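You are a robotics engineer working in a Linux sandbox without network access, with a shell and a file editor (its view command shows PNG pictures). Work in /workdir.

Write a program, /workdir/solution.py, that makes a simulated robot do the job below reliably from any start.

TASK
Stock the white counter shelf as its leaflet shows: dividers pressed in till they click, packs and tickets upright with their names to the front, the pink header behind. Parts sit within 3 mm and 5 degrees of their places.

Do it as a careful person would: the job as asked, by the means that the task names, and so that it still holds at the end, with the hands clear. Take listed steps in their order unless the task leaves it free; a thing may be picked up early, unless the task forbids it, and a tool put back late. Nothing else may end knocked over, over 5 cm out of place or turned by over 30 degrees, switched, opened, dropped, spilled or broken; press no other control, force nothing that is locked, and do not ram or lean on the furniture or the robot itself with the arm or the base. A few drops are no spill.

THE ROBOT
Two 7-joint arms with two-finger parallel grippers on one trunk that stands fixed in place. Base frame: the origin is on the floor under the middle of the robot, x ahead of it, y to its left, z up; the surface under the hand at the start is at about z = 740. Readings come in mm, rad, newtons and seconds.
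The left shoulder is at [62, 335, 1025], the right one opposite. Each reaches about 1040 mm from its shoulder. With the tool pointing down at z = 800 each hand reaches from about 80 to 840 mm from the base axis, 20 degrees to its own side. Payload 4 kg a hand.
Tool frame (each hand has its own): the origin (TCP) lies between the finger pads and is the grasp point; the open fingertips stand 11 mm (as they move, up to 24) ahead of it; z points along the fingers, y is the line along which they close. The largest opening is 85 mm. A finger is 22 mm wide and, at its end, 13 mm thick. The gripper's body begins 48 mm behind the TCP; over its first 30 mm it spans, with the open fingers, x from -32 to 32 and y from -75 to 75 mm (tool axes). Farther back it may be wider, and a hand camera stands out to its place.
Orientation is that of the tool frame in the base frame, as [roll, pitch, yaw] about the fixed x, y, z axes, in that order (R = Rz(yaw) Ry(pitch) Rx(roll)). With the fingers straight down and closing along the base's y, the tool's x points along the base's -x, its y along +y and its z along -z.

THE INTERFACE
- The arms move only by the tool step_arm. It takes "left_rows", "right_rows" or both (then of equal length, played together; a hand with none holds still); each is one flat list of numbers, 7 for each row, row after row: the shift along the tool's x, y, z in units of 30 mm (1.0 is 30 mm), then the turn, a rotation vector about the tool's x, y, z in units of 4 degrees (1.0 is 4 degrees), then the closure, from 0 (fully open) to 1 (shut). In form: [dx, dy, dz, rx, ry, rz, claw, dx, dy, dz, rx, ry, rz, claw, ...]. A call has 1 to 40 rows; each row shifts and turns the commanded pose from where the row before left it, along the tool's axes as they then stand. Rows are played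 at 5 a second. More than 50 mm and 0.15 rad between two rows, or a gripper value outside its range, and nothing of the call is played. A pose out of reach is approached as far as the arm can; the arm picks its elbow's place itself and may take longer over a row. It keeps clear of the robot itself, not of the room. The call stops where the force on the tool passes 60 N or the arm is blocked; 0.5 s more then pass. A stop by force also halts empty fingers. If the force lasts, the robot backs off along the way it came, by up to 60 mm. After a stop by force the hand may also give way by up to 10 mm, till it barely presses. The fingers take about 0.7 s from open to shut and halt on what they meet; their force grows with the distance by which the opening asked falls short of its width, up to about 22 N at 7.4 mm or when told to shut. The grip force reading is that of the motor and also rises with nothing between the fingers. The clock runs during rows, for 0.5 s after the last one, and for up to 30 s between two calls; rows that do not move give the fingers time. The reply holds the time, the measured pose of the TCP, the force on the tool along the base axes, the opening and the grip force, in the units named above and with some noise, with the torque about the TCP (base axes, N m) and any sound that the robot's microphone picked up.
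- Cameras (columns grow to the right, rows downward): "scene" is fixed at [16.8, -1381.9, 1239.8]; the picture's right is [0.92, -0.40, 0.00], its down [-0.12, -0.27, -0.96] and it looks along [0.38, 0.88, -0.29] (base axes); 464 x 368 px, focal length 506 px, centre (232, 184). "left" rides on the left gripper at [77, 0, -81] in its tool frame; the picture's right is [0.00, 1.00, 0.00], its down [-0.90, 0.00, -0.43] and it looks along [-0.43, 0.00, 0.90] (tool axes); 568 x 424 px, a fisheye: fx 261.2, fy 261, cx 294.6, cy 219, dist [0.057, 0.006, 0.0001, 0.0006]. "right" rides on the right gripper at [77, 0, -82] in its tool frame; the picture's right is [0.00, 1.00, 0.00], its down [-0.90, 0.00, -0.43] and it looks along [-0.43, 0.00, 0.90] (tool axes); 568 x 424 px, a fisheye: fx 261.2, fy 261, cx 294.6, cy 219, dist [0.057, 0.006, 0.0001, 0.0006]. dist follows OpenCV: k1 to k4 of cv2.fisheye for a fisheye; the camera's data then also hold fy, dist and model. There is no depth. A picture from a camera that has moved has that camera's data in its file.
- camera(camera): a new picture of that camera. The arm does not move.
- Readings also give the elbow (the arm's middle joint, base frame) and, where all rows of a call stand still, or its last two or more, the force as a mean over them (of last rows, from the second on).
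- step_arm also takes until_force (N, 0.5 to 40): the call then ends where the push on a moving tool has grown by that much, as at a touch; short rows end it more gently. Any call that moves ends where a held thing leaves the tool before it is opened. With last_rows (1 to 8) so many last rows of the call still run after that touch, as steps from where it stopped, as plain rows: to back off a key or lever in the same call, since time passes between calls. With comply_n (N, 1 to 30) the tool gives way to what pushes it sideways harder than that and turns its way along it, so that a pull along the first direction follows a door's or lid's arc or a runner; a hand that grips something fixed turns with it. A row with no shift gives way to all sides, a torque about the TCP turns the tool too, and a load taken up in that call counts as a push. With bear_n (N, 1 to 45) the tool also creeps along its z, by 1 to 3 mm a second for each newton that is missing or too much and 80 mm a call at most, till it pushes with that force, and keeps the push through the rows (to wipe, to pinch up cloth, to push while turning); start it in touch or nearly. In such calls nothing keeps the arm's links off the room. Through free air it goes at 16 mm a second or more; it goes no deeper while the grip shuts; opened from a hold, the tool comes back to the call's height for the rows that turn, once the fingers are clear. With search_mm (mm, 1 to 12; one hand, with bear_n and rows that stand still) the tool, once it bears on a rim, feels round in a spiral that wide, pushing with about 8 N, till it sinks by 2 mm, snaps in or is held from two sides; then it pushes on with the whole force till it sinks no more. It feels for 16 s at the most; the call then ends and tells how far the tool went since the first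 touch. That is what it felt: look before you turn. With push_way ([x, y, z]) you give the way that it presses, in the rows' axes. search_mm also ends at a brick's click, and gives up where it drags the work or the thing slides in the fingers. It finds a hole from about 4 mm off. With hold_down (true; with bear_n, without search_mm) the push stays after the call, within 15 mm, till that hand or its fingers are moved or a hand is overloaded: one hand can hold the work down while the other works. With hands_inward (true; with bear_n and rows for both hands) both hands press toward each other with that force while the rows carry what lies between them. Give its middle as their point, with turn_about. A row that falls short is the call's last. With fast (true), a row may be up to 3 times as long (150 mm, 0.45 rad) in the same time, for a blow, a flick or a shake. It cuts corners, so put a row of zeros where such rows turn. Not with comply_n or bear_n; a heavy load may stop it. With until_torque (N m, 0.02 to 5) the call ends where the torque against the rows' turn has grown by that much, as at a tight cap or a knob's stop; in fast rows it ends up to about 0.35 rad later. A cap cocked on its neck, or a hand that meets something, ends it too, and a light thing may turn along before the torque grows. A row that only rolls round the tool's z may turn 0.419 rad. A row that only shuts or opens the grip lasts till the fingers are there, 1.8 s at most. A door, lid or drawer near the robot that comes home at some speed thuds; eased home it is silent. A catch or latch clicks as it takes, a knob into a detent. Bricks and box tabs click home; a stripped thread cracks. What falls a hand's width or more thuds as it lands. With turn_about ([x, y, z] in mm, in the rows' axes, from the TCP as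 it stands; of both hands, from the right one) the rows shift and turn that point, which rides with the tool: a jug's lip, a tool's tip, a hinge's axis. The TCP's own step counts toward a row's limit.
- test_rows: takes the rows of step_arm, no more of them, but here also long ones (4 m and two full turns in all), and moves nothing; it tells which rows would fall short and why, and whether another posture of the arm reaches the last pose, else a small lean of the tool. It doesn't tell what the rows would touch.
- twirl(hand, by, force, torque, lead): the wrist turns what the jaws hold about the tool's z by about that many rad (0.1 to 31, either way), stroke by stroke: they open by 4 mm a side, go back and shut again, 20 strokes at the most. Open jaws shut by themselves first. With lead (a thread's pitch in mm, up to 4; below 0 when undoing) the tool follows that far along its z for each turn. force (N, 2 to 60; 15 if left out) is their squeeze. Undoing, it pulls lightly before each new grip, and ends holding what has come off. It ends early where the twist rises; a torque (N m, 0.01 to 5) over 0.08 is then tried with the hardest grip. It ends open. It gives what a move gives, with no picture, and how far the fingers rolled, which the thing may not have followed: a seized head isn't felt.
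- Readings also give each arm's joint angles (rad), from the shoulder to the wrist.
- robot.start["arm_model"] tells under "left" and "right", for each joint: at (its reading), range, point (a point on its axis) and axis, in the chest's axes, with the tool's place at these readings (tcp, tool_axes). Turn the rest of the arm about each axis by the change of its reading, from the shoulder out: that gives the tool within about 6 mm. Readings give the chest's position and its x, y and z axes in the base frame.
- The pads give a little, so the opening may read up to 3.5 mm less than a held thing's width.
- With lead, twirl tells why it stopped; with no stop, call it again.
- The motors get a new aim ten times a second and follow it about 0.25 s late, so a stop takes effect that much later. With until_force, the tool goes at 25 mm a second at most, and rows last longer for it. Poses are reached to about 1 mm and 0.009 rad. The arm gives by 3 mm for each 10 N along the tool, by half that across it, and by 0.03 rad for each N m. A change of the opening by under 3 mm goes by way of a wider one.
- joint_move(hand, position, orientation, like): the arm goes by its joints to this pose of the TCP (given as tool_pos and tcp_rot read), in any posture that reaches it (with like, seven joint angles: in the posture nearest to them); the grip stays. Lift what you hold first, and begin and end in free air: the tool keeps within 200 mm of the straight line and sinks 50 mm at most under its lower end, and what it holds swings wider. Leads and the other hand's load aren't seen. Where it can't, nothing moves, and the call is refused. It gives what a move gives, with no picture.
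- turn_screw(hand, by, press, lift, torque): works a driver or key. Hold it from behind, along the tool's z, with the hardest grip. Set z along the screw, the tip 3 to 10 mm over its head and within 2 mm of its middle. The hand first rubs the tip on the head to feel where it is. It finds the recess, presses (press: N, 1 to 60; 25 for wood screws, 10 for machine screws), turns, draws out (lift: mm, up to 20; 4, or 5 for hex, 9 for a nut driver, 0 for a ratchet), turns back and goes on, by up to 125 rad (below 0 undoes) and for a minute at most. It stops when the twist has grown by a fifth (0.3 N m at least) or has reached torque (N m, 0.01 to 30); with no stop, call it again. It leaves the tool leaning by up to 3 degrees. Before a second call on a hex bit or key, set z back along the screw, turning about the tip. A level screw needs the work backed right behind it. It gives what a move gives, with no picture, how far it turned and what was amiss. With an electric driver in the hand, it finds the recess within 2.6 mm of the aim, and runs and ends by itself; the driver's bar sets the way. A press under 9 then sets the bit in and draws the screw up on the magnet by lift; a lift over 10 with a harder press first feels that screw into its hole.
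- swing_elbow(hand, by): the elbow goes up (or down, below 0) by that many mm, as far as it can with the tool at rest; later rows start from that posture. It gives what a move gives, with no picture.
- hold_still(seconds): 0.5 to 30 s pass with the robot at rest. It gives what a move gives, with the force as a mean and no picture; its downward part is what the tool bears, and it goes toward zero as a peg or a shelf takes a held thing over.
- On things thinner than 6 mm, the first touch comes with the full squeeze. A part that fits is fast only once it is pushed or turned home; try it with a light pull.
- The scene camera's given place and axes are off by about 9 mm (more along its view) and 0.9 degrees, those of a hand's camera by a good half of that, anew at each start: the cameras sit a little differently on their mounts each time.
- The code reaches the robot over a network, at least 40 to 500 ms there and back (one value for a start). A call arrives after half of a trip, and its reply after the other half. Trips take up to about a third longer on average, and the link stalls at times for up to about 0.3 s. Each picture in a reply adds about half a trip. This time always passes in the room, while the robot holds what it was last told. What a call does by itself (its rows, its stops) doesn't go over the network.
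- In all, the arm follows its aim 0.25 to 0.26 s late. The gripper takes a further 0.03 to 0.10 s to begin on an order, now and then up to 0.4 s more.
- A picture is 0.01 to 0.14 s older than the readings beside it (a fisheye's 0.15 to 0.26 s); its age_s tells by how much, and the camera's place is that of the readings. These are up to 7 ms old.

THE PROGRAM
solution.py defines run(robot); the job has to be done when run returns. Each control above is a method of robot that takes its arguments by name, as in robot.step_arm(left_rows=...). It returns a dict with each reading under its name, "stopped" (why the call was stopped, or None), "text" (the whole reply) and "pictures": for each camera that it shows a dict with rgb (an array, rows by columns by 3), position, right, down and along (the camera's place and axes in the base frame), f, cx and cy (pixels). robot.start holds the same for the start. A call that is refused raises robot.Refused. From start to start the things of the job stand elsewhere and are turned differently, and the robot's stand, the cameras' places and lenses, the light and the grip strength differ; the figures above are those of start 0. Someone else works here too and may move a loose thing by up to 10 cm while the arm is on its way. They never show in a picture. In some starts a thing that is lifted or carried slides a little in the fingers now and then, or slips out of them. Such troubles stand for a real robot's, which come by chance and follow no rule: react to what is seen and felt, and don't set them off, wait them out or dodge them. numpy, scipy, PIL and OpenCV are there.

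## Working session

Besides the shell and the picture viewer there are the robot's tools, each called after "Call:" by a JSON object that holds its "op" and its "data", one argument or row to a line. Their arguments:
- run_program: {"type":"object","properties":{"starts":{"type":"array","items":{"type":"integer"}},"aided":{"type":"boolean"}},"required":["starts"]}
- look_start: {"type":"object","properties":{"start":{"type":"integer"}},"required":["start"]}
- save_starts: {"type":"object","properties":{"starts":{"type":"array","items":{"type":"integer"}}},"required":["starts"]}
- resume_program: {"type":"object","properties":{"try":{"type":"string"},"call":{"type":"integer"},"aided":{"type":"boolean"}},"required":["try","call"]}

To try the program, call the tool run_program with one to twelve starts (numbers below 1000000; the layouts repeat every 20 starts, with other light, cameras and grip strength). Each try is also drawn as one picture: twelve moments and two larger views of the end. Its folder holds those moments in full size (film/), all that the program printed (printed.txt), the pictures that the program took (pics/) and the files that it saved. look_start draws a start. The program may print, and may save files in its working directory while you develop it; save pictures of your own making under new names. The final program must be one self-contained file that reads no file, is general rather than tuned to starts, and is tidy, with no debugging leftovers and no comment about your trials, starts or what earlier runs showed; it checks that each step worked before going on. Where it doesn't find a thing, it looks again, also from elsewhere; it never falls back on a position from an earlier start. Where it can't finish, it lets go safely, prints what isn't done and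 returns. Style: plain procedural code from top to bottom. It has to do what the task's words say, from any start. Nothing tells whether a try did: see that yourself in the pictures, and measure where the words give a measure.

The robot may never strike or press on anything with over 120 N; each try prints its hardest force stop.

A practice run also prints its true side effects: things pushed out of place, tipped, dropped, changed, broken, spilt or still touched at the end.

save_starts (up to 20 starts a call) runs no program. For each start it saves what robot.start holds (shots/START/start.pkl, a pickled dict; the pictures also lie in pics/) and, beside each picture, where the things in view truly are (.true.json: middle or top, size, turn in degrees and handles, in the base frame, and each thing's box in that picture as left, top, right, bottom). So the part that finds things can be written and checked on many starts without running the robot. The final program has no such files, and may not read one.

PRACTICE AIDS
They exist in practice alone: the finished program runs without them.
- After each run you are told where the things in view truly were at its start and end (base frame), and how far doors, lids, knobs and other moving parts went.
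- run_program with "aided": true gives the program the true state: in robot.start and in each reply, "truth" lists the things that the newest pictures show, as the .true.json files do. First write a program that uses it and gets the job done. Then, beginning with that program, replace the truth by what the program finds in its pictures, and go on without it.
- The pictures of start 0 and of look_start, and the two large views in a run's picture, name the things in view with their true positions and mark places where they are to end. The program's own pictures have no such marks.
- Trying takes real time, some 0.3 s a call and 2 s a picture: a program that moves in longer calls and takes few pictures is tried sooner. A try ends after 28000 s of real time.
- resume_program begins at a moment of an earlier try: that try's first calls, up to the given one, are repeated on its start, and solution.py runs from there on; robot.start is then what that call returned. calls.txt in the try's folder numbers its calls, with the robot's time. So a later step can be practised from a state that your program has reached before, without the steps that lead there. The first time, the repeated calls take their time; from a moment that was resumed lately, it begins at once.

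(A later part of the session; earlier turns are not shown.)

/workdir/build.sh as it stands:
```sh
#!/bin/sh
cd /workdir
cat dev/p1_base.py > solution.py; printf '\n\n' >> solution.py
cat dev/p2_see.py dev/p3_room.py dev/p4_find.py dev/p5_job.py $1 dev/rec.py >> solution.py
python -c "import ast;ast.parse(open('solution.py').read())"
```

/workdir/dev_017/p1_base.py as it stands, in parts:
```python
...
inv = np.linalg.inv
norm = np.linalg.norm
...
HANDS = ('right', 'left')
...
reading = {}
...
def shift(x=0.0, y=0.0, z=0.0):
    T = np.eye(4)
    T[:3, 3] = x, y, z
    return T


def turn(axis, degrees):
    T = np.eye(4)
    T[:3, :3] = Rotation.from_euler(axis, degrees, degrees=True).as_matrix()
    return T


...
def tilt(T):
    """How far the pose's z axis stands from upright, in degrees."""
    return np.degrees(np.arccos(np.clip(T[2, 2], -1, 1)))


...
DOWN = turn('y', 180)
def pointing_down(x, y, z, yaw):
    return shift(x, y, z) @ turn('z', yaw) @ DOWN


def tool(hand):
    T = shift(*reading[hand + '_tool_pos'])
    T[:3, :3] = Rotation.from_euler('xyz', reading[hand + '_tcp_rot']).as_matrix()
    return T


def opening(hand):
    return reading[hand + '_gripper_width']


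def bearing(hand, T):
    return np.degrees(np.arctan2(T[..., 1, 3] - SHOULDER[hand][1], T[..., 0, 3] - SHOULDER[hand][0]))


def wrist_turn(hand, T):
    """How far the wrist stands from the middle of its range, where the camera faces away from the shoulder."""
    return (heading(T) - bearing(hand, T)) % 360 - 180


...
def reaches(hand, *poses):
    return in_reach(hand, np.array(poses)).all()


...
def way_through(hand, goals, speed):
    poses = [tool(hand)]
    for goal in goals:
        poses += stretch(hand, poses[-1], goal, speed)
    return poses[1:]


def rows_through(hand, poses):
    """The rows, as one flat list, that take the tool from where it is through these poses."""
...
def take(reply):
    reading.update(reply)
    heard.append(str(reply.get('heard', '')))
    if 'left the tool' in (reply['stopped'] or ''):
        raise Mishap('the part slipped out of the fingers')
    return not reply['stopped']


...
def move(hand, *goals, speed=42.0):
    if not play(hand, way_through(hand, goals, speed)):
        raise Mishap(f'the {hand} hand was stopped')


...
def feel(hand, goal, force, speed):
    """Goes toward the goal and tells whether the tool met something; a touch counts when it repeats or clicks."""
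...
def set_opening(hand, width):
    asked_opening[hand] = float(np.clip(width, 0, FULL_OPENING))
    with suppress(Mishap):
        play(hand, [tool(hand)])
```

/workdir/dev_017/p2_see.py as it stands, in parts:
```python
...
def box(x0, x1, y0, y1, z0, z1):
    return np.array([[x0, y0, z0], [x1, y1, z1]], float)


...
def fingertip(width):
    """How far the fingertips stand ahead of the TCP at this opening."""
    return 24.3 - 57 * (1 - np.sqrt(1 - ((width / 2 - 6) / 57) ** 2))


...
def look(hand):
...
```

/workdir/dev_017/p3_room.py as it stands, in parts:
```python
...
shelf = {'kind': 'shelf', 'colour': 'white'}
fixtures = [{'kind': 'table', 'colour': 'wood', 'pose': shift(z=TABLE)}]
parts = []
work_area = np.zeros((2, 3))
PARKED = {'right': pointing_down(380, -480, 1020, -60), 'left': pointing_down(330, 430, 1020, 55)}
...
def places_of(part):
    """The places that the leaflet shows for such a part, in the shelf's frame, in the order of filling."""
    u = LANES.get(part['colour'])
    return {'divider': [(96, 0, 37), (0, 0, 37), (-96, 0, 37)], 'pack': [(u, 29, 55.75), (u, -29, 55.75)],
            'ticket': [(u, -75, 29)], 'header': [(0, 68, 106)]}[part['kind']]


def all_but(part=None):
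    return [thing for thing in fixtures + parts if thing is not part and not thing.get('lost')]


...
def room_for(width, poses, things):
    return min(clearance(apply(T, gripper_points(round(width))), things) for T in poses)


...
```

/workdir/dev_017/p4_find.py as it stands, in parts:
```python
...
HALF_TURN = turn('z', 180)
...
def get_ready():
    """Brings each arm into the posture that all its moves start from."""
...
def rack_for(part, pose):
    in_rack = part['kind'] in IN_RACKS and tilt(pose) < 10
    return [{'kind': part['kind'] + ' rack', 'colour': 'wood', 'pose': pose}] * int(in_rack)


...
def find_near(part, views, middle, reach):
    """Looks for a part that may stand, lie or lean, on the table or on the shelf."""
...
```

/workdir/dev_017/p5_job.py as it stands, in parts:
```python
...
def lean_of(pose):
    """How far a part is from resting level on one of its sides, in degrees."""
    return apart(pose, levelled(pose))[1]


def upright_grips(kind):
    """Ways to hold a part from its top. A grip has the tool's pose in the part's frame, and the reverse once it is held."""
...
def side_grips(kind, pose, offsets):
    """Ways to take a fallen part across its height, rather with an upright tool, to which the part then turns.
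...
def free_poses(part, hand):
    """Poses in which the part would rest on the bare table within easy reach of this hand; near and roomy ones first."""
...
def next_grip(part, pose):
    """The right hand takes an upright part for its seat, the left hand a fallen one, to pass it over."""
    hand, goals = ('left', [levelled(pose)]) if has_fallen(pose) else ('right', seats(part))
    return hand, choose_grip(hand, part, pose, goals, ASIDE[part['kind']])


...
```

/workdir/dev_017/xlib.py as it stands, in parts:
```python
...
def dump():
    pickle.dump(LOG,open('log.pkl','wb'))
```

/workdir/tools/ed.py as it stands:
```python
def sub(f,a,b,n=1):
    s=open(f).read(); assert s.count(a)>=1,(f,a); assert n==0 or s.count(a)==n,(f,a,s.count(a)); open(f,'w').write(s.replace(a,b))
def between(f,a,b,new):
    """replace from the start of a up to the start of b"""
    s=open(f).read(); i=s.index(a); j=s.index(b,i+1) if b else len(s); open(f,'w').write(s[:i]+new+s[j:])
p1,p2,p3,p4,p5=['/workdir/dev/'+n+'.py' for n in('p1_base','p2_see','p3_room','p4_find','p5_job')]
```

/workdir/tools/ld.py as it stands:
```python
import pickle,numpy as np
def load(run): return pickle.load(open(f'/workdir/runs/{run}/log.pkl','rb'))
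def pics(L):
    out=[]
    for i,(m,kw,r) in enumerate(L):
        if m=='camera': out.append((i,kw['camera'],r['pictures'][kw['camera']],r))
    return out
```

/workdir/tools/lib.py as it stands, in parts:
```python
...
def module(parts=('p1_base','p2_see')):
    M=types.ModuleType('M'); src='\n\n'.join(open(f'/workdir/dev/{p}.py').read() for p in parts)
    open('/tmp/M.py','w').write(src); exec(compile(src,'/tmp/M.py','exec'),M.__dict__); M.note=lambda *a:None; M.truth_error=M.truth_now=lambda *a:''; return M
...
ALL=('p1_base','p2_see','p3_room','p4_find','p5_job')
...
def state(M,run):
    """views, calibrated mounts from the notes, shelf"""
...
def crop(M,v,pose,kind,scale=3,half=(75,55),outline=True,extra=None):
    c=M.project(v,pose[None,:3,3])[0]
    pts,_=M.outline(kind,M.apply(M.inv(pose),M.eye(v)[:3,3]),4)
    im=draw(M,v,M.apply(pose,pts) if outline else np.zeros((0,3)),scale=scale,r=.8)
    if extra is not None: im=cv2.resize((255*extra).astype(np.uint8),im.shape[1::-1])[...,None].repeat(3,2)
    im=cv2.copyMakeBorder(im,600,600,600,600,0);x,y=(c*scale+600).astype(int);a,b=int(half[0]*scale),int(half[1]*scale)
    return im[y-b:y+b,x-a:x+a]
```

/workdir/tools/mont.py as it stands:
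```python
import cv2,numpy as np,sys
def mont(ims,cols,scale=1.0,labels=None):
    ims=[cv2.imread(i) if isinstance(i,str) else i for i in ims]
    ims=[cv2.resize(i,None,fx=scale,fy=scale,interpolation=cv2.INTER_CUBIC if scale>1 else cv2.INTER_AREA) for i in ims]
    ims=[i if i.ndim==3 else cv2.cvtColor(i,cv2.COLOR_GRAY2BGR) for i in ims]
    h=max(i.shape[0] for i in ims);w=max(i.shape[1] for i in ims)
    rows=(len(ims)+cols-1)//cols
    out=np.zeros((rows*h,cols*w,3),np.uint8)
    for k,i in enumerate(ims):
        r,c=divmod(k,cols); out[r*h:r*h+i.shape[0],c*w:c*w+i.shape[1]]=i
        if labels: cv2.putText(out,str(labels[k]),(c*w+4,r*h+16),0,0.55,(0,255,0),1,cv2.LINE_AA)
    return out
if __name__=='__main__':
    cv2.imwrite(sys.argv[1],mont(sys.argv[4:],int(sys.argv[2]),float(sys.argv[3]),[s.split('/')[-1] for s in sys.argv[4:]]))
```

```bash
cd /workdir/tools; time python t24.py 017_start8 017_start18 017_start2; cat >> lib.py <<'EOF'
def world(M,run):
    """the surveyed world of a run, without pictures"""
    f=f'/workdir/runs/{run}/world.pkl'
    if not os.path.exists(f):
        L,V,S=state(M,run);P=pickle.load(open(f'/workdir/runs/{run}/parts.pkl','rb'))
        pickle.dump((S,M.fixtures[2],P,{k:v for k,v in L[59][2].items() if k!='pictures'} | {k:v for k,v in L[58][2].items() if k!='pictures'}),open(f,'wb'))
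    S,leaf,P,r=pickle.load(open(f,'rb'))
    M.shelf['pose']=S;M.fixtures[1:]=M.shelf,leaf;M.parts[:]=P;M.reading.update(r)
    for p in P: p.update(blocked=[],mishaps=0);M.fixtures.extend(M.rack_for(p,p['pose']))
    mm=np.array([t['pose'][:3,3] for t in P+[M.shelf]]);M.work_area[:]=M.box(mm[:,0].min()+20,S[0,3]+70,mm[:,1].min(),mm[:,1].max(),740,740)
    return S,P
EOF
cat > t26.py <<'EOF'
from lib import *
M=module(ALL)
L,V,S=state(M,'017_start8');S,P=world(M,'017_start8')
D=[p for p in P if p['kind']=='divider']
for p,pl in zip([D[0],D[2]],M.places_of(D[0])): p.update(place=pl,done=True,pose=S@M.shift(*pl))
part=D[1];part['place']=(-96,0,37)
vs=[v for v in V if v['i']<=172][-4:]
m,T=M.find_near(part,vs,np.array([449,-52]),50);part['pose']=T
print(m,T,M.lean_of(T),M.inv(S)@T)
pickle.dump(T,open('/tmp/T8.pkl','wb'))
for g in M.side_grips('divider',T,(0,20,40,29,50))[::2]:
    G=T@g['pose']
    print(G[:3,3].round(),round(M.tilt(G)),g['opening'],[bool(M.reaches(h,G)) for h in M.HANDS],[round(M.room_for(w,[G@M.shift(z=-g['slack']-M.fingertip(w)+M.fingertip(g['opening']))],M.all_but(part)),1) for w in (g['opening'],g['width'])])
print(len(M.free_poses(part,'left')),[M.next_grip(part,g)[1] is not None for g in M.free_poses(part,'left')[:10]])
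cv2.imwrite('/workdir/view/a.png',np.hstack([crop(M,v,T,'divider',scale=1.6,half=(110,110)) for v in vs]))
EOF
python t26.py
```

```text
017_start8 whP90 yeP84 blP88 blP60 whP87 yeP84 blP87 blP55 piH92 miT92 miT92 miT82 miT69 blD93 blD87 blD86 tickets True 27
017_start18 whP91 yeP88 blP87 blP66 whP87 yeP78 blP85 blP66 piH90 miT90 miT93 miT80 miT69 blD95 !77.2/-24 blD93 blD92 tickets True 23
017_start2 whP90 yeP89 blP89 blP70 whP90 yeP76 blP87 blP64 piH91 miT62 !2.5/1 miT62 miT71 miT70 blD94 blD93 !73.1/-4 blD90 tickets True 25
0.7785226146929065 [[  0.209  -0.903   0.374 449.243]
 [ -0.105   0.36    0.927 -52.213]
 [ -0.972  -0.233  -0.02  759.245]
 [  0.      0.      0.      1.   ]] 13.548529817800418 [[   0.095   -0.317   -0.944  -50.957]
 [   0.214   -0.919    0.33  -114.975]
 [  -0.972   -0.233   -0.02    19.245]
 [   0.       0.       0.       1.   ]]
[449. -52. 756.] 180 64 [True, True] [np.float64(5.8), np.float64(5.8)]
[449. -52. 756.] 180 64 [True, True] [np.float64(5.8), np.float64(5.8)]
[449. -52. 758.] 180 58 [True, True] [np.float64(5.8), np.float64(5.8)]
[449. -52. 758.] 180 58 [True, True] [np.float64(5.8), np.float64(5.8)]
[468. -60. 756.] 180 64 [True, True] [np.float64(-4.7), np.float64(-4.2)]
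[431. -45. 756.] 180 64 [True, True] [np.float64(5.8), np.float64(5.8)]
[468. -60. 758.] 180 58 [True, True] [np.float64(-4.7), np.float64(-4.2)]
[431. -45. 758.] 180 58 [True, True] [np.float64(5.8), np.float64(5.8)]
[486. -67. 756.] 180 64 [True, True] [np.float64(-9.2), np.float64(-8.5)]
[412. -37. 756.] 180 64 [True, True] [np.float64(5.8), np.float64(5.8)]
[486. -67. 758.] 180 58 [True, True] [np.float64(-9.2), np.float64(-8.5)]
[412. -37. 758.] 180 58 [True, True] [np.float64(5.8), np.float64(5.8)]
[476. -63. 756.] 180 64 [True, True] [np.float64(-4.2), np.float64(-4.4)]
[422. -41. 756.] 180 64 [True, True] [np.float64(5.8), np.float64(5.8)]
[476. -63. 758.] 180 58 [True, True] [np.float64(-4.2), np.float64(-4.4)]
[422. -41. 758.] 180 58 [True, True] [np.float64(5.8), np.float64(5.8)]
[496. -71. 756.] 180 64 [True, True] [np.float64(-9.2), np.float64(-9.2)]
[403. -34. 756.] 180 64 [True, True] [np.float64(5.8), np.float64(5.8)]
[496. -71. 758.] 180 58 [True, True] [np.float64(-9.2), np.float64(-9.2)]
[403. -34. 758.] 180 58 [True, True] [np.float64(5.8), np.float64(5.8)]
[447. -51. 770.] 166 64 [True, True] [np.float64(13.3), np.float64(13.1)]
[447. -51. 770.] 166 64 [True, True] [np.float64(13.3), np.float64(13.1)]
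[447. -51. 771.] 166 58 [True, True] [np.float64(13.1), np.float64(13.1)]
[447. -51. 771.] 166 58 [True, True] [np.float64(13.1), np.float64(13.1)]
[465. -58. 775.] 166 64 [True, True] [np.float64(2.7), np.float64(2.8)]
[429. -44. 765.] 166 64 [True, True] [np.float64(11.5), np.float64(11.6)]
[465. -58. 776.] 166 58 [True, True] [np.float64(2.8), np.float64(2.8)]
[429. -44. 767.] 166 58 [True, True] [np.float64(11.6), np.float64(11.6)]
[483. -65. 779.] 166 64 [True, True] [np.float64(-0.5), np.float64(0.2)]
[411. -37. 761.] 166 64 [True, True] [np.float64(6.8), np.float64(6.9)]
[483. -65. 781.] 166 58 [True, True] [np.float64(0.1), np.float64(0.2)]
[411. -37. 762.] 166 58 [True, True] [np.float64(6.9), np.float64(6.9)]
[473. -61. 777.] 166 64 [True, True] [np.float64(-0.5), np.float64(0.2)]
[421. -41. 763.] 166 64 [True, True] [np.float64(9.4), np.float64(9.5)]
[473. -61. 778.] 166 58 [True, True] [np.float64(0.1), np.float64(0.2)]
[420. -40. 765.] 166 58 [True, True] [np.float64(9.4), np.float64(9.5)]
[492. -69. 782.] 166 64 [True, True] [np.float64(-0.2), np.float64(-0.1)]
[402. -33. 758.] 166 64 [True, True] [np.float64(4.5), np.float64(4.6)]
[492. -69. 783.] 166 58 [True, True] [np.float64(-0.1), np.float64(-0.1)]
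[401. -33. 760.] 166 58 [True, True] [np.float64(4.5), np.float64(4.6)]
168 [True, True, True, True, True, True, True, True, True, True]
real	2m29.431s
user	2m18.896s
sys	0m12.272s
```

```bash
cd /workdir/tools; grep "yellow ticket\|MISHAP" ../runs/017_start2/notes.txt | awk '/hover yellow ticket/{f=1} f' | cut -c1-200 | head -40; echo; grep "header\|MISHAP" ../runs/017_start7/notes.txt | cut -c1-200; for s in 10 16 12 19 15 9 26 4 18 8 2; do grep "measure pink" ../runs/017_start$s/notes.txt | cut -c1-140; done
```

```text
[891] hover yellow ticket [-0.95, 0.07, 0.0] 0.93 1.0 0.72 T[1.0, -0.1, 0.0] y-1 t0
[895] closed yellow ticket right [0.14, 0.25, 0.3] 56.0 [0.3, -2.5, 0.9]
[895] route yellow ticket [378.82, 73.24] 40.0 134.9499969482422 134.9499969482422
[900] mouth yellow ticket 0 0 11.0 [0.04, 0.74, 11.0] [0.2, -1.2, 0.5] T[-0.3, 0.5, 11.0] y-0 t0
[907] measure yellow ticket [-0.0, -0.0, 0.0] [0.0, 0.0, 0.0] 0.2199999988079071 TRUE T[0.8, -0.5, 0.0] y1 t0
[907] MISHAP the yellow ticket is not seen in its place
[916] match yellow ticket False [415.8, 91.99, 786.0] -100.74 0.0 0.51 0.43 [0.37, 1.66, 0.69, 1.32]
[916] match yellow ticket True [413.06, 85.7, 782.02] -92.91 38.9 0.64 0.52 [0.49, 1.57]
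[916] again yellow ticket [413.06, 85.7, 782.02] -92.91 38.9 0.58 T[73.5, 10.6, -76.5] y12 t0
[925] match yellow ticket False [418.9, -20.27, 769.0] 98.71 0.0 0.5 0.92 [1.44, 1.74, 2.29, 1.26]
[925] match yellow ticket True [399.0, 61.93, 777.54] -80.46 58.33 0.44 0.29 [0.53, 1.35, 1.44, 2.14, 1.91, 1.72]
[925] again yellow ticket [418.9, -20.27, 769.0] 98.71 0.0 0.68 T[0.3, -0.1, 0.0] y0 t0
[934] match yellow ticket False [419.39, 91.69, 786.0] -71.95 0.0 0.57 0.49 [0.68, 2.03, 0.34, 1.65]
[934] match yellow ticket True [413.93, 107.42, 764.31] -104.31 23.01 0.58 0.0 [1.67, 2.01, 0.93, 1.56]
[934] again yellow ticket [419.39, 91.69, 786.0] -71.95 0.0 0.53 T[106.1, -35.0, -17.0] y-9 t0
[943] match yellow ticket False [417.32, 95.56, 786.0] -106.87 0.0 0.54 0.44 [1.7, 1.82, 1.28, 1.64]
[943] match yellow ticket True [406.89, 45.19, 787.33] -148.74 86.72 0.47 0.37 [1.67, 1.74, 1.57, 2.11, 1.85, 1.51]
[943] again yellow ticket [417.32, 95.56, 786.0] -106.87 0.0 0.48 T[110.1, 35.1, -17.0] y26 t0
[943] MISHAP the yellow ticket was not found
[952] match yellow ticket False [418.74, 92.51, 786.0] -80.99 0.0 0.52 0.45 [1.0, 1.93, 1.21, 1.56]
[952] match yellow ticket True [413.21, -8.36, 753.9] 95.15 139.76 0.48 0.55 [1.81, 2.12, 1.16, 2.32, 1.82, 0.52]
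[952] again yellow ticket [418.74, 92.51, 786.0] -80.99 0.0 0.48 T[111.2, -17.4, -17.0] y-0 t0
[961] match yellow ticket False [419.01, -20.09, 769.0] 98.69 0.0 0.46 0.94 [1.42, 1.68, 2.12, 1.64]
[961] match yellow ticket True [416.62, 98.26, 775.52] -106.04 23.51 0.47 0.39 [1.7, 1.83, 1.13, 1.73, 1.68, 1.22]
[961] again yellow ticket [419.01, -20.09, 769.0] 98.69 0.0 0.66 T[0.1, -0.0, 0.0] y0 t0
[970] match yellow ticket False [461.55, -204.84, 786.0] -56.26 0.0 0.43 0.4 [1.91, 2.13, 1.42, 2.26]
[970] match yellow ticket True [447.89, -189.08, 781.87] -85.91 65.36 0.48 0.54 [1.35, 1.6, 1.75, 2.04, 2.36, 1.08]
[970] again yellow ticket [447.89, -189.08, 781.87] -85.91 65.36 0.51 T[-58.9, -12.3, -161.1] y5 t0
[979] match yellow ticket False [440.48, -152.65, 776.0] -82.27 0.0 0.46 0.5 [1.36, 2.46]
[979] match yellow ticket True [464.37, -230.19, 766.56] -83.4 31.98 0.54 0.51 [1.35, 2.49, 1.39, 2.17]
[979] again yellow ticket [440.48, -152.65, 776.0] -82.27 0.0 0.48 T[-134.3, -3.4, -7.0] y1 t0
[979] MISHAP the yellow ticket was not found
[988] match yellow ticket False [439.08, -148.68, 776.0] -81.68 0.0 0.46 0.35 [0.68, 2.0, 0.28, 2.12]
[988] match yellow ticket True [427.79, -80.49, 762.04] -74.99 18.78 0.53 0.6 [1.8, 2.25, 1.79, 2.74]
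[988] again yellow ticket [427.79, -80.49, 762.04] -74.99 18.78 0.57 T[-60.5, 5.9, -9.3] y-6 t0
[997] match yellow ticket False [418.83, -19.77, 769.0] 98.62 0.0 0.3 0.94 [0.82, 1.77, 1.92, 1.71]
[997] match yellow ticket True [432.68, -96.11, 770.88] -75.4 10.99 0.53 0.44 [1.47, 2.0, 0.97, 1.87]
[997] again yellow ticket [418.83, -19.77, 769.0] 98.62 0.0 0.53 T[-0.3, -0.1, 0.0] y0 t0
[1000] hover yellow ticket [-0.28, 0.11, 0.0] 0.35 0.91 0.19 T[0.0, -0.3, 0.0] y0 t0
[1003] closed yellow ticket right [-0.27, -0.12, 0.0] 55.9 [0.0, -0.6, 0.8]

[59] match pink header False [292.32, -425.72, 779.0] -90.05 0.0 0.88 0.98 [2.26, 1.65, 2.26, 1.65]
[503] hover pink header [0.34, 0.15, 0.0] 0.03 1.0 0.99 T[-1.1, -0.5, 0.0] y0 t0
[505] closed pink header right [0.74, 0.07, -0.1] 4.0 [-0.6, 1.1, -1.1]
[505] route pink header [377.65, -170.89] 42.0 109.5 109.5
[520] mouth pink header 0 0 -0.7 [0.86, -0.02, -0.7] [0.6, -0.2, -0.1] T[0.0, -0.3, 0.0] y-0 t0
[526] measure pink header [0.37, 0.28, -0.0] [-0.19, -0.0, 0.08] 0.0 TRUE T[0.0, -0.3, 0.0] y-0 t0
[526] MISHAP the pink header is not seen in its place
[535] match pink header False [551.41, -108.47, 846.0] -89.6 0.0 0.65 0.91 [3.92, 4.51]
[535] match pink header True [555.86, -111.19, 843.46] -94.06 14.91 0.38 0.38 [1.98, 2.54, 1.46, 2.04]
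[535] again pink header [551.26, -108.0, 846.0] -89.55 0.0 0.8600000143051147 T[0.0, -0.3, 0.0] y-0 t0
[540] measure pink header [0.28, 0.24, -0.0] [-0.29, 0.0, 0.06] 0.8899999856948853 TRUE T[0.0, -0.3, 0.0] y-0 t0
[548] measure pink header [0.56, 1.1, -0.0] [-0.5, -0.0, 0.17] 0.0 TRUE T[-0.1, 0.1, 0.0] y-0 t0
[552] measure pink header [0.31, -0.01, -0.0] [0.15, 0.0, -0.08] 0.8999999761581421 TRUE T[-0.0, -0.8, 0.0] y-1 t0
[484] measure pink header [-0.19, -0.11, -0.0] [-0.16, 0.0, 0.01] 0.6800000071525574 TRUE T[-0.6, -0.1, 0.0] y-0 t0
[492] measure pink header [-0.59, 0.9, -0.01] [-1.16, -0.0, -0.12] 0.0 TRUE T[-0.5, 0.2, 0.0] y-0 t0
[496] measure pink header [-0.29, -0.24, -0.0] [-0.23, 0.0, 0.03] 0.6499999761581421 TRUE T[-0.6, -0.2, 0.0] y-0 t0
[514] measure pink header [-0.06, -0.03, -0.0] [0.06, 0.0, 0.1] 0.8100000023841858 TRUE T[0.0, -0.1, 0.0] y0 t0
[522] measure pink header [-0.46, 0.75, -0.01] [-1.19, 0.0, 0.15] 0.0 TRUE T[-0.3, 0.8, 0.0] y0 t0
[526] measure pink header [-0.11, -0.36, -0.0] [-0.19, -0.0, 0.1] 0.7799999713897705 TRUE T[-0.1, -0.4, 0.0] y0 t0
[534] measure pink header [0.55, -0.13, -0.0] [-0.25, 0.0, 0.01] 0.8899999856948853 TRUE T[0.9, -1.5, 0.0] y-0 t0
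[542] measure pink header [0.16, 0.86, -0.02] [-1.87, 0.0, 0.23] 0.0 TRUE T[0.9, -1.4, 0.0] y-0 t0
[546] measure pink header [0.49, -0.34, -0.0] [-0.39, 0.0, -0.0] 0.8899999856948853 TRUE T[0.9, -1.8, 0.0] y-0 t0
[487] measure pink header [0.72, 0.19, -0.0] [-0.1, -0.0, 0.09] 0.7099999785423279 TRUE T[1.6, 0.0, 0.0] y-0 t0
[495] measure pink header [0.74, 0.91, -0.01] [-1.04, -0.0, 0.11] 0.20999999344348907 TRUE T[1.5, 0.7, 0.0] y-0 t0
[499] measure pink header [0.63, 0.18, -0.0] [-0.08, 0.0, 0.11] 0.6700000166893005 TRUE T[1.7, 0.1, 0.0] y-0 t0
[580] measure pink header [0.4, -0.51, -0.0] [-0.35, 0.0, 0.17] 0.8899999856948853 TRUE T[-0.2, -1.1, 0.0] y-0 t0
[588] measure pink header [-0.14, 0.18, -0.0] [-0.41, -0.0, 0.14] 0.0 TRUE T[-0.5, -0.3, 0.0] y-0 t0
[592] measure pink header [0.46, -0.69, -0.0] [-0.34, 0.0, 0.2] 0.9100000262260437 TRUE T[-0.4, -1.2, 0.0] y-0 t0
[502] measure pink header [-0.56, -0.31, -0.0] [-0.48, 0.0, 0.25] 0.8999999761581421 TRUE T[0.1, -0.7, 0.0] y1 t0
[510] measure pink header [-0.77, 0.77, -0.0] [-0.52, 0.0, 0.45] 0.5 TRUE T[-0.2, -0.2, 0.0] y1 t0
[524] measure pink header [-0.49, 0.25, -0.0] [-0.5, -0.0, 0.1] 0.699999988079071 TRUE T[-1.4, 0.4, 0.0] y0 t0
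[532] measure pink header [-0.41, 0.65, -0.01] [-1.25, -0.0, 0.29] 0.0 TRUE T[-1.8, 0.8, 0.0] y0 t0
[536] measure pink header [-0.28, 0.24, -0.0] [-0.3, 0.0, -0.03] 0.699999988079071 TRUE T[-1.2, 0.3, 0.0] y0 t0
[487] measure pink header [-0.65, -0.32, -0.01] [-1.17, 0.0, -0.01] 0.9300000071525574 TRUE T[-1.0, 0.2, 0.0] y0 t0
[495] measure pink header [-0.45, 0.14, -0.0] [-0.69, 0.0, -0.07] 0.5099999904632568 TRUE T[-1.0, 0.2, 0.0] y0 t0
[764] measure pink header [-0.49, -0.42, -0.0] [-0.16, -0.0, 0.15] 0.9100000262260437 TRUE T[0.6, -0.3, 0.0] y0 t0
[772] measure pink header [-0.78, 0.3, -0.0] [-0.11, 0.0, 0.22] 0.6000000238418579 TRUE T[0.6, 0.4, 0.0] y1 t0
[1042] measure pink header [-0.19, -0.12, -0.0] [-0.57, 0.0, -0.11] 0.8600000143051147 TRUE T[-0.0, 0.0, 0.0] y-0 t0
[1050] measure pink header [0.01, 0.36, -0.0] [-0.71, -0.0, -0.05] 0.0 TRUE T[-0.0, 0.0, 0.0] y-0 t0
[1054] measure pink header [-0.16, -0.07, -0.0] [-0.36, -0.0, -0.13] 0.8600000143051147 TRUE T[-0.0, 0.0, 0.0] y-0 t0
[1327] measure pink header [-0.24, -0.12, -0.0] [-0.39, 0.0, 0.05] 0.5799999833106995 TRUE T[0.4, -0.4, 0.0] y-0 t0
[1339] measure pink header [-0.74, 0.99, -0.01] [-1.69, -0.01, 0.22] 0.0 TRUE T[0.6, -0.3, 0.0] y-0 t0
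[1343] measure pink header [-0.42, -0.14, -0.0] [-0.7, -0.0, 0.0] 0.6499999761581421 TRUE T[0.4, -0.6, 0.0] y-0 t0
```

```bash
cd /workdir/tools; for s in 10 16 12 19 7 15 9 26 4 18; do echo == $s; grep "measure .* ticket" ../runs/017_start$s/notes.txt | awk '{printf "%s %s%s%s r%s q%.2f | ", $3,$5,$6,$7,$8,$11} END {print ""}'; grep -c "mouth .* ticket" ../runs/017_start$s/notes.txt; grep "mouth divider\|pressed" ../runs/017_start$s/notes.txt | awk '{printf "%s %s %s %s %s; ", $2,$3,$4,$5,$6} END {print ""}'; grep "mouth pink" ../runs/017_start$s/notes.txt | cut -c1-150; done; grep -h "DROPPED\|again" ../runs/017_start{15,4}/notes.txt | cut -c1-160
```

```text
== 10
blue [0.25,-0.31,-0.0] r[-1.33, q0.89 | white [0.25,-0.01,-0.0] r[-1.19, q0.54 | black [0.08,-0.08,-0.0] r[-1.15, q0.93 | yellow [-0.22,-0.3,-0.0] r[-1.02, q0.93 | white [-0.54,0.2,-0.0] r[0.29, q0.46 | blue [0.13,0.25,-0.0] r[0.37, q0.68 | black [-0.64,-0.21,-0.0] r[-1.04, q0.72 | yellow [-0.49,0.13,-0.0] r[0.21, q0.77 | 
4
mouth divider 0 0 -0.3; mouth divider 0 0 0.0; mouth divider 0 0 -0.1; 
[478] mouth pink header 0 0 -0.1 [-0.05, 0.11, -0.1] [-0.1, 0.0, 0.8] T[-0.3, 0.5, 0.0] y-0 t0
== 16
blue [0.34,0.06,-0.01] r[-1.78, q0.91 | white [-0.17,0.06,-0.0] r[-1.14, q0.97 | black [0.46,-0.1,-0.0] r[0.53, q0.95 | yellow [-0.5,0.3,-0.0] r[-0.89, q0.95 | white [-0.36,-0.14,-0.0] r[0.26, q0.84 | blue [-0.1,-0.01,-0.0] r[-0.91, q0.67 | yellow [-0.56,0.01,-0.0] r[-0.11, q0.81 | black [-0.77,-0.52,-0.0] r[0.48, q0.74 | 
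4
mouth divider 0 0 -0.0; mouth divider 0 0 -0.1; mouth divider 0 0 0.1; 
[508] mouth pink header 0 0 -0.2 [-0.12, 0.21, -0.2] [0.1, 1.6, 0.4] T[-0.1, 0.2, 0.0] y0 t0
== 12
blue [-0.2,-0.18,-0.0] r[-0.73, q0.70 | white [-0.14,-0.36,-0.0] r[-0.59, q0.88 | black [0.56,-0.33,-0.0] r[-0.72, q0.87 | yellow [-0.49,-0.13,-0.0] r[-0.63, q0.93 | blue [-0.69,-0.39,-0.0] r[-0.63, q0.65 | white [-0.51,-0.59,-0.0] r[-0.0, q0.75 | black [-0.55,-0.79,-0.01] r[1.41, q0.78 | yellow [-0.41,-0.14,-0.0] r[0.19, q0.74 | 
4
mouth divider 0 0 0.6; pressed 4 -0.18 True T[1.1,; mouth divider 0 0 -0.0; mouth divider 0 0 0.1; 
[527] mouth pink header 0 0 -0.1 [0.1, -0.78, -0.1] [-0.1, 0.6, 0.6] T[1.2, -0.5, 0.0] y-0 t0
== 19
blue [0.17,-0.34,-0.0] r[-0.91, q0.95 | white [0.03,0.17,-0.0] r[-0.96, q0.95 | black [-0.32,-0.09,-0.0] r[-0.69, q0.96 | yellow [-0.5,-0.22,-0.0] r[-0.87, q0.87 | blue [0.12,0.02,-0.0] r[0.58, q0.81 | white [-0.39,0.18,-0.0] r[0.14, q0.79 | black [0.13,-0.6,-0.0] r[0.3, q0.88 | yellow [-0.44,0.05,-0.0] r[0.23, q0.63 | 
4
mouth divider 0 0 0.3; mouth divider 0 0 1.1; pressed 4 0.02 True T[-1.6,; mouth divider 0 0 6.1; 
[480] mouth pink header 0 0 -0.0 [-0.82, -0.07, -0.0] [-0.1, 1.3, -0.4] T[1.7, 0.0, 0.0] y-0 t0
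== 7
blue [0.75,0.18,-0.0] r[-1.23, q0.96 | white [0.31,0.02,-0.0] r[-0.23, q0.76 | black [-0.4,0.31,-0.0] r[-0.84, q0.95 | yellow [0.71,0.03,-0.01] r[-1.43, q0.98 | blue [0.56,0.16,-0.0] r[-0.1, q0.76 | yellow [0.4,0.11,-0.0] r[0.3, q0.80 | white [0.32,-0.17,-0.0] r[0.09, q0.66 | black [-0.18,-0.62,-0.0] r[1.1, q0.73 | 
4
mouth divider 0 0 -0.1; mouth divider 0 0 16.6; mouth divider 0 -1 16.8; mouth divider 0 1 0.2; mouth divider 0 0 0.4; pressed 4 -0.18 False T[-95.4,; pressed 7 0.12 True T[-95.4,; 
[520] mouth pink header 0 0 -0.7 [0.86, -0.02, -0.7] [0.6, -0.2, -0.1] T[0.0, -0.3, 0.0] y-0 t0
== 15
blue [0.07,0.08,-0.0] r[-1.01, q0.94 | white [0.09,0.31,-0.0] r[-0.39, q0.94 | black [0.37,-2.38,-0.11] r[6.31, q0.46 | black [1.04,-0.42,-0.0] r[1.08, q0.95 | yellow [-0.2,-0.08,-0.0] r[-0.16, q0.95 | blue [-0.19,-0.16,-0.0] r[0.17, q0.72 | white [-0.19,0.04,-0.0] r[0.18, q0.88 | yellow [0.21,-0.3,-0.0] r[0.54, q0.84 | black [0.54,-0.56,-0.0] r[1.11, q0.00 | black [0.72,-0.4,-0.01] r[2.01, q0.93 | 
6
mouth divider 0 0 0.1; mouth divider 0 0 -0.0; mouth divider 0 0 0.1; 
[570] mouth pink header 0 0 15.9 [-1.57, 1.67, 15.9] [-0.7, -0.1, 0.5] T[-2.5, 1.7, 16.0] y-0 t0
[574] mouth pink header 0 -1 0.2 [0.78, -1.17, 0.2] [0.8, 0.6, 0.9] T[-0.2, -1.1, 0.0] y-0 t0
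== 9
blue [-0.14,0.15,-0.01] r[-2.06, q0.95 | white [-0.05,0.34,-0.0] r[-0.6, q0.96 | black [0.39,-0.37,-0.0] r[-0.69, q0.93 | yellow [0.21,0.02,-0.0] r[-0.78, q0.96 | blue [-0.36,0.85,-0.0] r[-0.66, q0.67 | white [-0.54,0.79,-0.0] r[0.1, q0.87 | yellow [-0.05,0.62,-0.0] r[-0.38, q0.80 | black [-0.8,0.29,-0.0] r[-0.69, q0.66 | 
4
mouth divider 0 0 0.0; mouth divider 0 0 -0.0; mouth divider 0 0 16.5; mouth divider 0 -1 17.2; mouth divider 0 1 0.2; 
[488] mouth pink header 0 0 15.9 [-0.47, 0.83, 15.9] [-0.2, -0.9, 0.6] T[0.5, 1.0, 16.0] y1 t0
[495] mouth pink header 0 -1 -0.0 [-0.36, -0.94, -0.0] [-1.0, -0.4, 0.0] T[0.6, -1.0, 0.0] y1 t0
== 26
blue [0.59,-0.27,-0.0] r[-0.68, q0.93 | white [0.0,0.27,-0.0] r[-0.92, q0.89 | black [-0.3,-1.23,-0.02] r[2.62, q0.88 | yellow [-0.44,-0.27,-0.0] r[-0.51, q0.94 | white [-0.35,0.49,-0.0] r[-0.44, q0.79 | blue [0.61,0.14,-0.0] r[0.58, q0.72 | yellow [-0.46,0.08,-0.0] r[0.26, q0.76 | black [-0.67,-0.17,-0.0] r[0.16, q0.71 | 
4
mouth divider 0 0 0.9; pressed 4 -0.08 True T[-0.6,; mouth divider 0 0 0.1; mouth divider 0 0 -0.2; 
[518] mouth pink header 0 0 -0.2 [-0.14, 0.06, -0.2] [-0.4, -0.1, 1.3] T[-1.1, 0.3, 0.0] y0 t0
== 4
blue [0.15,-0.15,-0.0] r[-0.62, q0.95 | white [-0.18,-0.05,-0.0] r[-1.24, q0.95 | black [0.24,0.03,-0.0] r[1.02, q0.93 | yellow [0.71,0.21,-0.0] r[-1.25, q0.97 | black [-0.69,-0.29,-0.0] r[0.41, q0.74 | white [-0.34,-0.05,-0.0] r[-0.76, q0.89 | yellow [0.23,0.34,-0.0] r[-0.16, q0.91 | blue [0.19,-0.43,-0.0] r[-1.33, q0.73 | 
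4
mouth divider 0 0 6.7; mouth divider 0 0 -0.4; mouth divider 0 0 -0.1; 
[481] mouth pink header 0 0 0.3 [0.48, -0.52, 0.3] [-0.5, 0.6, 1.6] T[-0.5, -0.0, 0.0] y0 t0
== 18
blue [-0.28,0.26,-0.0] r[-1.02, q0.92 | white [0.04,0.28,-0.0] r[-0.85, q0.93 | black [0.4,0.13,-0.0] r[-0.82, q0.91 | yellow [0.72,0.24,-0.0] r[0.02, q0.95 | blue [-0.41,0.97,-0.0] r[-0.2, q0.80 | white [-0.43,0.71,-0.0] r[-0.02, q0.86 | yellow [0.32,0.7,-0.0] r[0.5, q0.86 | black [-0.65,0.76,-0.0] r[0.03, q0.76 | 
4
mouth divider 0 0 -0.0; pressed 4 0.12 True T[-1.0,; mouth divider 0 0 1.44; pressed 4 -0.18 True T[1.2,; mouth divider 0 0 21.6; mouth divider 0 -1 22.9; mouth divider 0 1 6.0; 
[758] mouth pink header 0 0 0.04 [-0.03, -0.02, 0.05] [-0.2, 0.7, 0.7] T[0.9, -0.1, 0.0] y1 t0
[22] left again 0.93 [-2.29, 4.77, -7.98] [-9.68, 1.19, 1.52]
[236] DROPPED blue pack [369.12, -197.59, 815.75] 0.1 NOW [349.0, -308.0, 776.0] yaw -97.0 tilt 0
[247] again blue pack [349.43, -307.99, 775.75] -96.32 0.0 0.9 T[0.1, -0.4, 0.2] y-1 t0
[256] again blue pack [349.37, -307.84, 775.75] -96.22 0.0 0.81 T[0.2, -0.4, 0.2] y-1 t0
[520]    >> stopped in row 3 (right hand): it sank and bears again, or is held from two sides; the com ['the right tool went since the first touch: [-5.3, 2.0, 
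[528]    >> stopped in row 3 (right hand): it sank and bears again, or is held from two sides; the com ['the right tool went since the first touch: [1.5, -0.1, 
[22] left again 0.92 [-0.27, 3.05, -3.6] [4.21, -10.87, 9.1]
[214] DROPPED blue pack [461.99, -332.58, 816.55] 0.0 NOW [464.0, -336.0, 776.0] yaw 19.0 tilt 0
[225] again blue pack [463.95, -336.84, 775.75] 18.85 0.0 0.84 T[0.3, 0.8, 0.2] y0 t0
```

```bash
cd /workdir; python - <<'EOF'
import json
for t in json.load(open('shots/0/pics/000_scene.true.json')) if __import__('os').path.exists('shots/0/pics/000_scene.true.json') else []: print(t)
EOF
ls shots/0 shots/0/pics | head -20; cat tools/truth.py | head -30
```

```text
time_s
things
shots/0:
pics
start.pkl

shots/0/pics:
000_left.json
000_left.png
000_left.true.json
000_right.json
000_right.png
000_right.true.json
000_scene.json
000_scene.png
000_scene.true.json
import json,glob,sys
def truth(s):
    out={}
    for c in ['scene','right','left']:
        d=json.load(open(f'/workdir/shots/{s}/pics/000_{c}.true.json'))
        for t in d['things']:
            out[(t['name'],tuple(t['centre']))]=t
    return sorted(out.values(),key=lambda t:(t['name'],t['centre'][1]))
if __name__=='__main__':
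    for s in map(int,sys.argv[1:]):
        print('start',s)
        for t in truth(s):
            print('  ',t['name'],t['centre'],t['size'],t['yaw'],t['tilt'],{k:v for k,v in t.items() if k not in('name','centre','size','yaw','tilt','box','foot_top_z')} or '')
```

```bash
cd /workdir/tools; python truth.py 0; cat > ../dev/x10.py <<'EOF'


# dev: try a grip across a pack's width, and dragging flat things by their top
def truths(word):
    d = {}
    for m, kw, r in _LOG:
        for t in r.get('truth', []):
            d[t['name'], tuple(t['centre'])] = t
    return [t for t in d.values() if word in t['name']]
def now(word, near):
    for m, kw, r in reversed(_LOG):
        c = [t for t in r.get('truth', []) if word in t['name'] and norm(np.subtract(t['centre'], near)) < 90]
        if c:
            return min(c, key=lambda t: norm(np.subtract(t['centre'], near)))
def tpose(t):
    return shift(*t['centre']) @ turn('z', t['yaw'])
def best(T):
    return min([T, T @ turn('z', 180)], key=lambda T: abs(wrist_turn('right', T)))
def drag_test(word, near, ways):
    for way, force in ways:
        look('right')
        t = now(word, near); near = t['centre']
        set_opening('right', 0)
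        T = pointing_down(near[0], near[1], near[2] + 24.3 + 25, bearing('right', shift(*near)) + 180)
        move('right', shift(z=30) @ tool('right'), shift(z=30) @ T, T)
        feel('right', shift(z=-35) @ T, 3, 2)
        a = tool('right')
        take(robot.step_arm(right_rows=rows_through('right', way_through('right', [shift(*way) @ a], 4)), bear_n=force))
        f = reading['right_ft_force']; b = tool('right')
        move('right', shift(z=40) @ b)
        look('right')
        u = now(word, near)
        print(word, 'drag', way, force, 'from', t['centre'], t['yaw'], t['tilt'], 'to', u['centre'], u['yaw'], u['tilt'], 'tool', a[:3, 3].round(1), b[:3, 3].round(1), f)
def run(the_robot):
    global robot
    robot = the_robot
    reading.update(robot.start)
    get_ready()
    for h in HANDS: look(h)
    move('left', PARKED['left'])
    h = 'right'
    t = min(truths('pack'), key=lambda t: norm(np.subtract(t['centre'], (480, -330, 776))))
    for z, off in ((31, 0), (36, 3), (26, -3)):
        t = now('pack', t['centre'])
        T = best(tpose(t) @ shift(off, 0, z) @ turn('z', 90) @ DOWN)
        set_opening(h, 85)
        move(h, shift(z=60) @ T)
        met = feel(h, T, 4, 3)
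        set_opening(h, 0)
        w = opening(h); f = reading['right_ft_force']
        move(h, shift(z=12) @ tool(h), speed=5); look(h); u = now('pack', t['centre'])
        print('width grip', z, off, 'met', met, 'opening', w, opening(h), f, t['centre'], t['yaw'], '->', u['centre'], u['yaw'], u['tilt'], 'tool', tool(h)[:3, 3].round(1))
        move(h, shift(z=-12) @ tool(h), speed=3)
        set_opening(h, 85)
        move(h, shift(z=60) @ tool(h)); look(h)
    drag_test('pack', t['centre'], [(tpose(t)[:3, 0] * 10, 2), (tpose(t)[:3, 1] * 10, 2)])
    move(h, shift(z=100) @ tool(h))
    for word, kind in (('divider', 'divider'), ('ticket', 'ticket')):
        t = min(truths(word), key=lambda t: t['centre'][1])
        g = upright_grips(kind)[0]
        T = best(tpose(t) @ g['pose'])
        set_opening(h, g['opening'])
        move(h, shift(z=100) @ T, shift(z=40) @ T); feel(h, T, 5, 3); set_opening(h, 0)
        spot = (395, -130 if kind == 'divider' else 60)
        G = shift(*spot, 800) @ turn('z', -90 if kind == 'ticket' else 0)
        held = inv(T) @ tpose(t)
        G = min([G, G @ HALF_TURN], key=lambda G: abs(wrist_turn(h, G @ inv(held))))
        move(h, shift(z=90) @ T, shift(z=50) @ G @ inv(held))
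        move(h, G @ (turn('y', 40) if kind == 'divider' else turn('x', 35)) @ inv(held))
        set_opening(h, g['width'] + 25)
        move(h, shift(z=70) @ tool(h))
        move(h, pointing_down(*spot, 900, 0))
        drag_test(word, (*spot, 750), [((0, 20, 0), 2), ((0, -20, 0), 5), ((-12, 0, 0), 3)])
        move(h, shift(z=100) @ tool(h))
EOF
cd ..; ./build.sh dev/x10.py
```

```text
start 0
   black lane ticket [287.0, 73.0, 766.0] [56.0, 3.0, 36.0] -90.0 0 
   black travel pack [521.0, -431.0, 776.0] [84.0, 44.0, 72.0] -60.0 0 
   black travel pack [444.0, 268.0, 776.0] [84.0, 44.0, 72.0] 85.0 0 
   blue lane ticket [287.0, -77.0, 766.0] [56.0, 3.0, 36.0] -90.0 0 
   blue travel pack [447.0, -547.0, 776.0] [84.0, 44.0, 71.0] -80.0 0 
   blue travel pack [552.0, 118.0, 776.0] [84.0, 44.0, 71.0] -108.0 0 
   counter shelf [505.0, -152.0, 785.0] [392.0, 156.0, 91.0] -93.0 0 
   lane divider [325.0, -245.0, 766.0] [12.0, 123.0, 52.0] -89.0 0 
   lane divider [307.0, -185.0, 766.0] [12.0, 123.0, 52.0] -103.0 0 
   pink header board [292.0, -475.0, 779.0] [180.0, 4.0, 62.0] -90.0 0 
   white lane ticket [287.0, -2.0, 766.0] [56.0, 3.0, 36.0] -90.0 0 
   white travel pack [412.0, -422.0, 776.0] [84.0, 44.0, 71.0] 171.0 0 
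   white travel pack [542.0, 261.0, 776.0] [84.0, 44.0, 71.0] -68.0 0 
   yellow lane ticket [287.0, 148.0, 766.0] [56.0, 3.0, 36.0] -90.0 0 
   yellow travel pack [634.0, -508.0, 776.0] [84.0, 43.0, 72.0] 81.0 0 
   yellow travel pack [440.0, 152.0, 776.0] [84.0, 43.0, 72.0] 13.0 0 
```

View /workdir/start0/pics/000_scene.png

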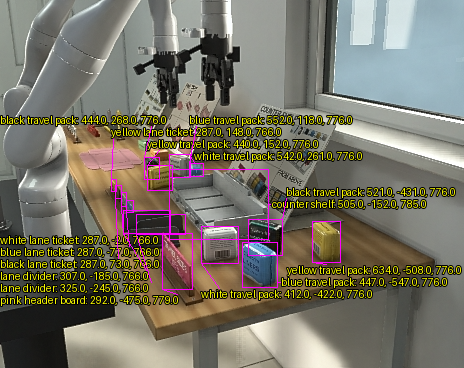

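```bash
cd /workdir; sed -i "s/spot = (395, -130 if kind == 'divider' else 60)/spot = (385, -300) if kind == 'divider' else (360, 40)/" dev/x10.py; ./build.sh dev/x10.py
```

```text
(no output)
```

Call:
{"op": "run_program", "data": {
  "starts": [0],
  "aided": true
}}

```text
start 0: the program ran to its end; ended at 42 s after 21 calls; force stops 0; side effects: none; picture: runs/018_start0/film.png
truly, at the start (base frame, mm): counter shelf middle [505.0, -152.0, 785.0], turned -93.0 degrees; white travel pack middle [542.0, 261.0, 776.0], turned -68.0 degrees; white travel pack middle [412.0, -422.0, 776.0], turned 171.0 degrees; white lane ticket middle [287.0, -2.0, 766.0], turned -90.0 degrees; yellow travel pack middle [634.0, -508.0, 776.0], turned 81.0 degrees; yellow travel pack middle [440.0, 152.0, 776.0], turned 13.0 degrees; yellow lane ticket middle [287.0, 148.0, 766.0], turned -90.0 degrees; blue travel pack middle [447.0, -547.0, 776.0], turned -80.0 degrees; blue travel pack middle [552.0, 118.0, 776.0], turned -108.0 degrees; blue lane ticket middle [287.0, -77.0, 766.0], turned -90.0 degrees; black travel pack middle [444.0, 268.0, 776.0], turned 85.0 degrees; black travel pack middle [521.0, -431.0, 776.0], turned -60.0 degrees; black lane ticket middle [287.0, 73.0, 766.0], turned -90.0 degrees; pink header board middle [292.0, -475.0, 779.0], turned -90.0 degrees; lane divider middle [307.0, -185.0, 766.0], turned -103.0 degrees; lane divider middle [325.0, -245.0, 766.0], turned -89.0 degrees
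truly, at the end (base frame, mm): counter shelf middle [505.0, -152.0, 785.0], turned -93.0 degrees; white travel pack middle [542.0, 261.0, 776.0], turned -68.0 degrees; white travel pack middle [412.0, -422.0, 776.0], turned 171.0 degrees; white lane ticket middle [287.0, -2.0, 766.0], turned -90.0 degrees; yellow travel pack middle [634.0, -508.0, 776.0], turned 81.0 degrees; yellow travel pack middle [440.0, 152.0, 776.0], turned 13.0 degrees; yellow lane ticket middle [287.0, 148.0, 766.0], turned -90.0 degrees; blue travel pack middle [447.0, -547.0, 776.0], turned -80.0 degrees; blue travel pack middle [552.0, 118.0, 776.0], turned -108.0 degrees; blue lane ticket middle [287.0, -77.0, 766.0], turned -90.0 degrees; black travel pack middle [444.0, 268.0, 776.0], turned 85.0 degrees; black travel pack middle [536.0, -457.0, 776.0], turned -60.0 degrees; black lane ticket middle [287.0, 73.0, 766.0], turned -90.0 degrees; pink header board middle [292.0, -475.0, 779.0], turned -90.0 degrees; lane divider middle [307.0, -185.0, 766.0], turned -103.0 degrees; lane divider middle [325.0, -245.0, 766.0], turned -89.0 degrees
width grip 31 0 met False opening 83.4 83.4 [0.3, -0.3, 1.8] [521.0, -431.0, 776.0] -60.0 -> [520.0, -431.0, 787.0] -60.0 0 tool [ 520.3 -431.   817.3]
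.py", line 1671, in run
    move(h, shift(z=12) @ tool(h), speed=5); look(h); u = now('pack', t['centre'])
    ~~~~^^^^^^^^^^^^^^^^^^^^^^^^^^^^^^^^^^^
  File "solution.py", line 180, in move
    if not play(hand, way_through(hand, goals, speed)):
           ~~~~^^^^^^^^^^^^^^^^^^^^^^^^^^^^^^^^^^^^^^^
  File "solution.py", line 172, in play
    if not take(robot.step_arm(**{hand + '_rows': rows_through(hand, piece + piece[-1:])}, **options)):
           ~~~~^^^^^^^^^^^^^^^^^^^^^^^^^^^^^^^^^^^^^^^^^^^^^^^^^^^^^^^^^^^^^^^^^^^^^^^^^^^^^^^^^^^^^^^
  File "solution.py", line 164, in take
    raise Mishap('the part slipped out of the fingers')
<run_path>.Mishap: the part slipped out of the fingers
```

```bash
cd /workdir; python - <<'EOF'
import sys;sys.path.insert(0,'tools')
from ed import *
between('dev/x10.py',"    for z, off in ((31","    drag_test('pack'","")
sub('dev/x10.py',"(480, -330, 776)","(412, -422, 776)")
sub('dev/x10.py',"move('right', shift(z=30) @ tool('right'), shift(z=30) @ T, T)","move('right', shift(z=30) @ tool('right'), shift(z=60) @ T, T)")
sub('dev/x10.py',"near[2] + 24.3 + 25,","near[2] + 24.3 + 25 + 30 * (word == 'pack'),")
sub('dev/x10.py',"[(tpose(t)[:3, 0] * 10, 2), (tpose(t)[:3, 1] * 10, 2)]","[(tpose(t)[:3, 0] * 5, 2), (tpose(t)[:3, 0] * -5, 4), (tpose(t)[:3, 1] * 8, 2), (tpose(t)[:3, 1] * -8, 5)]")
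EOF
./build.sh dev/x10.py
```

```text
(no output)
```

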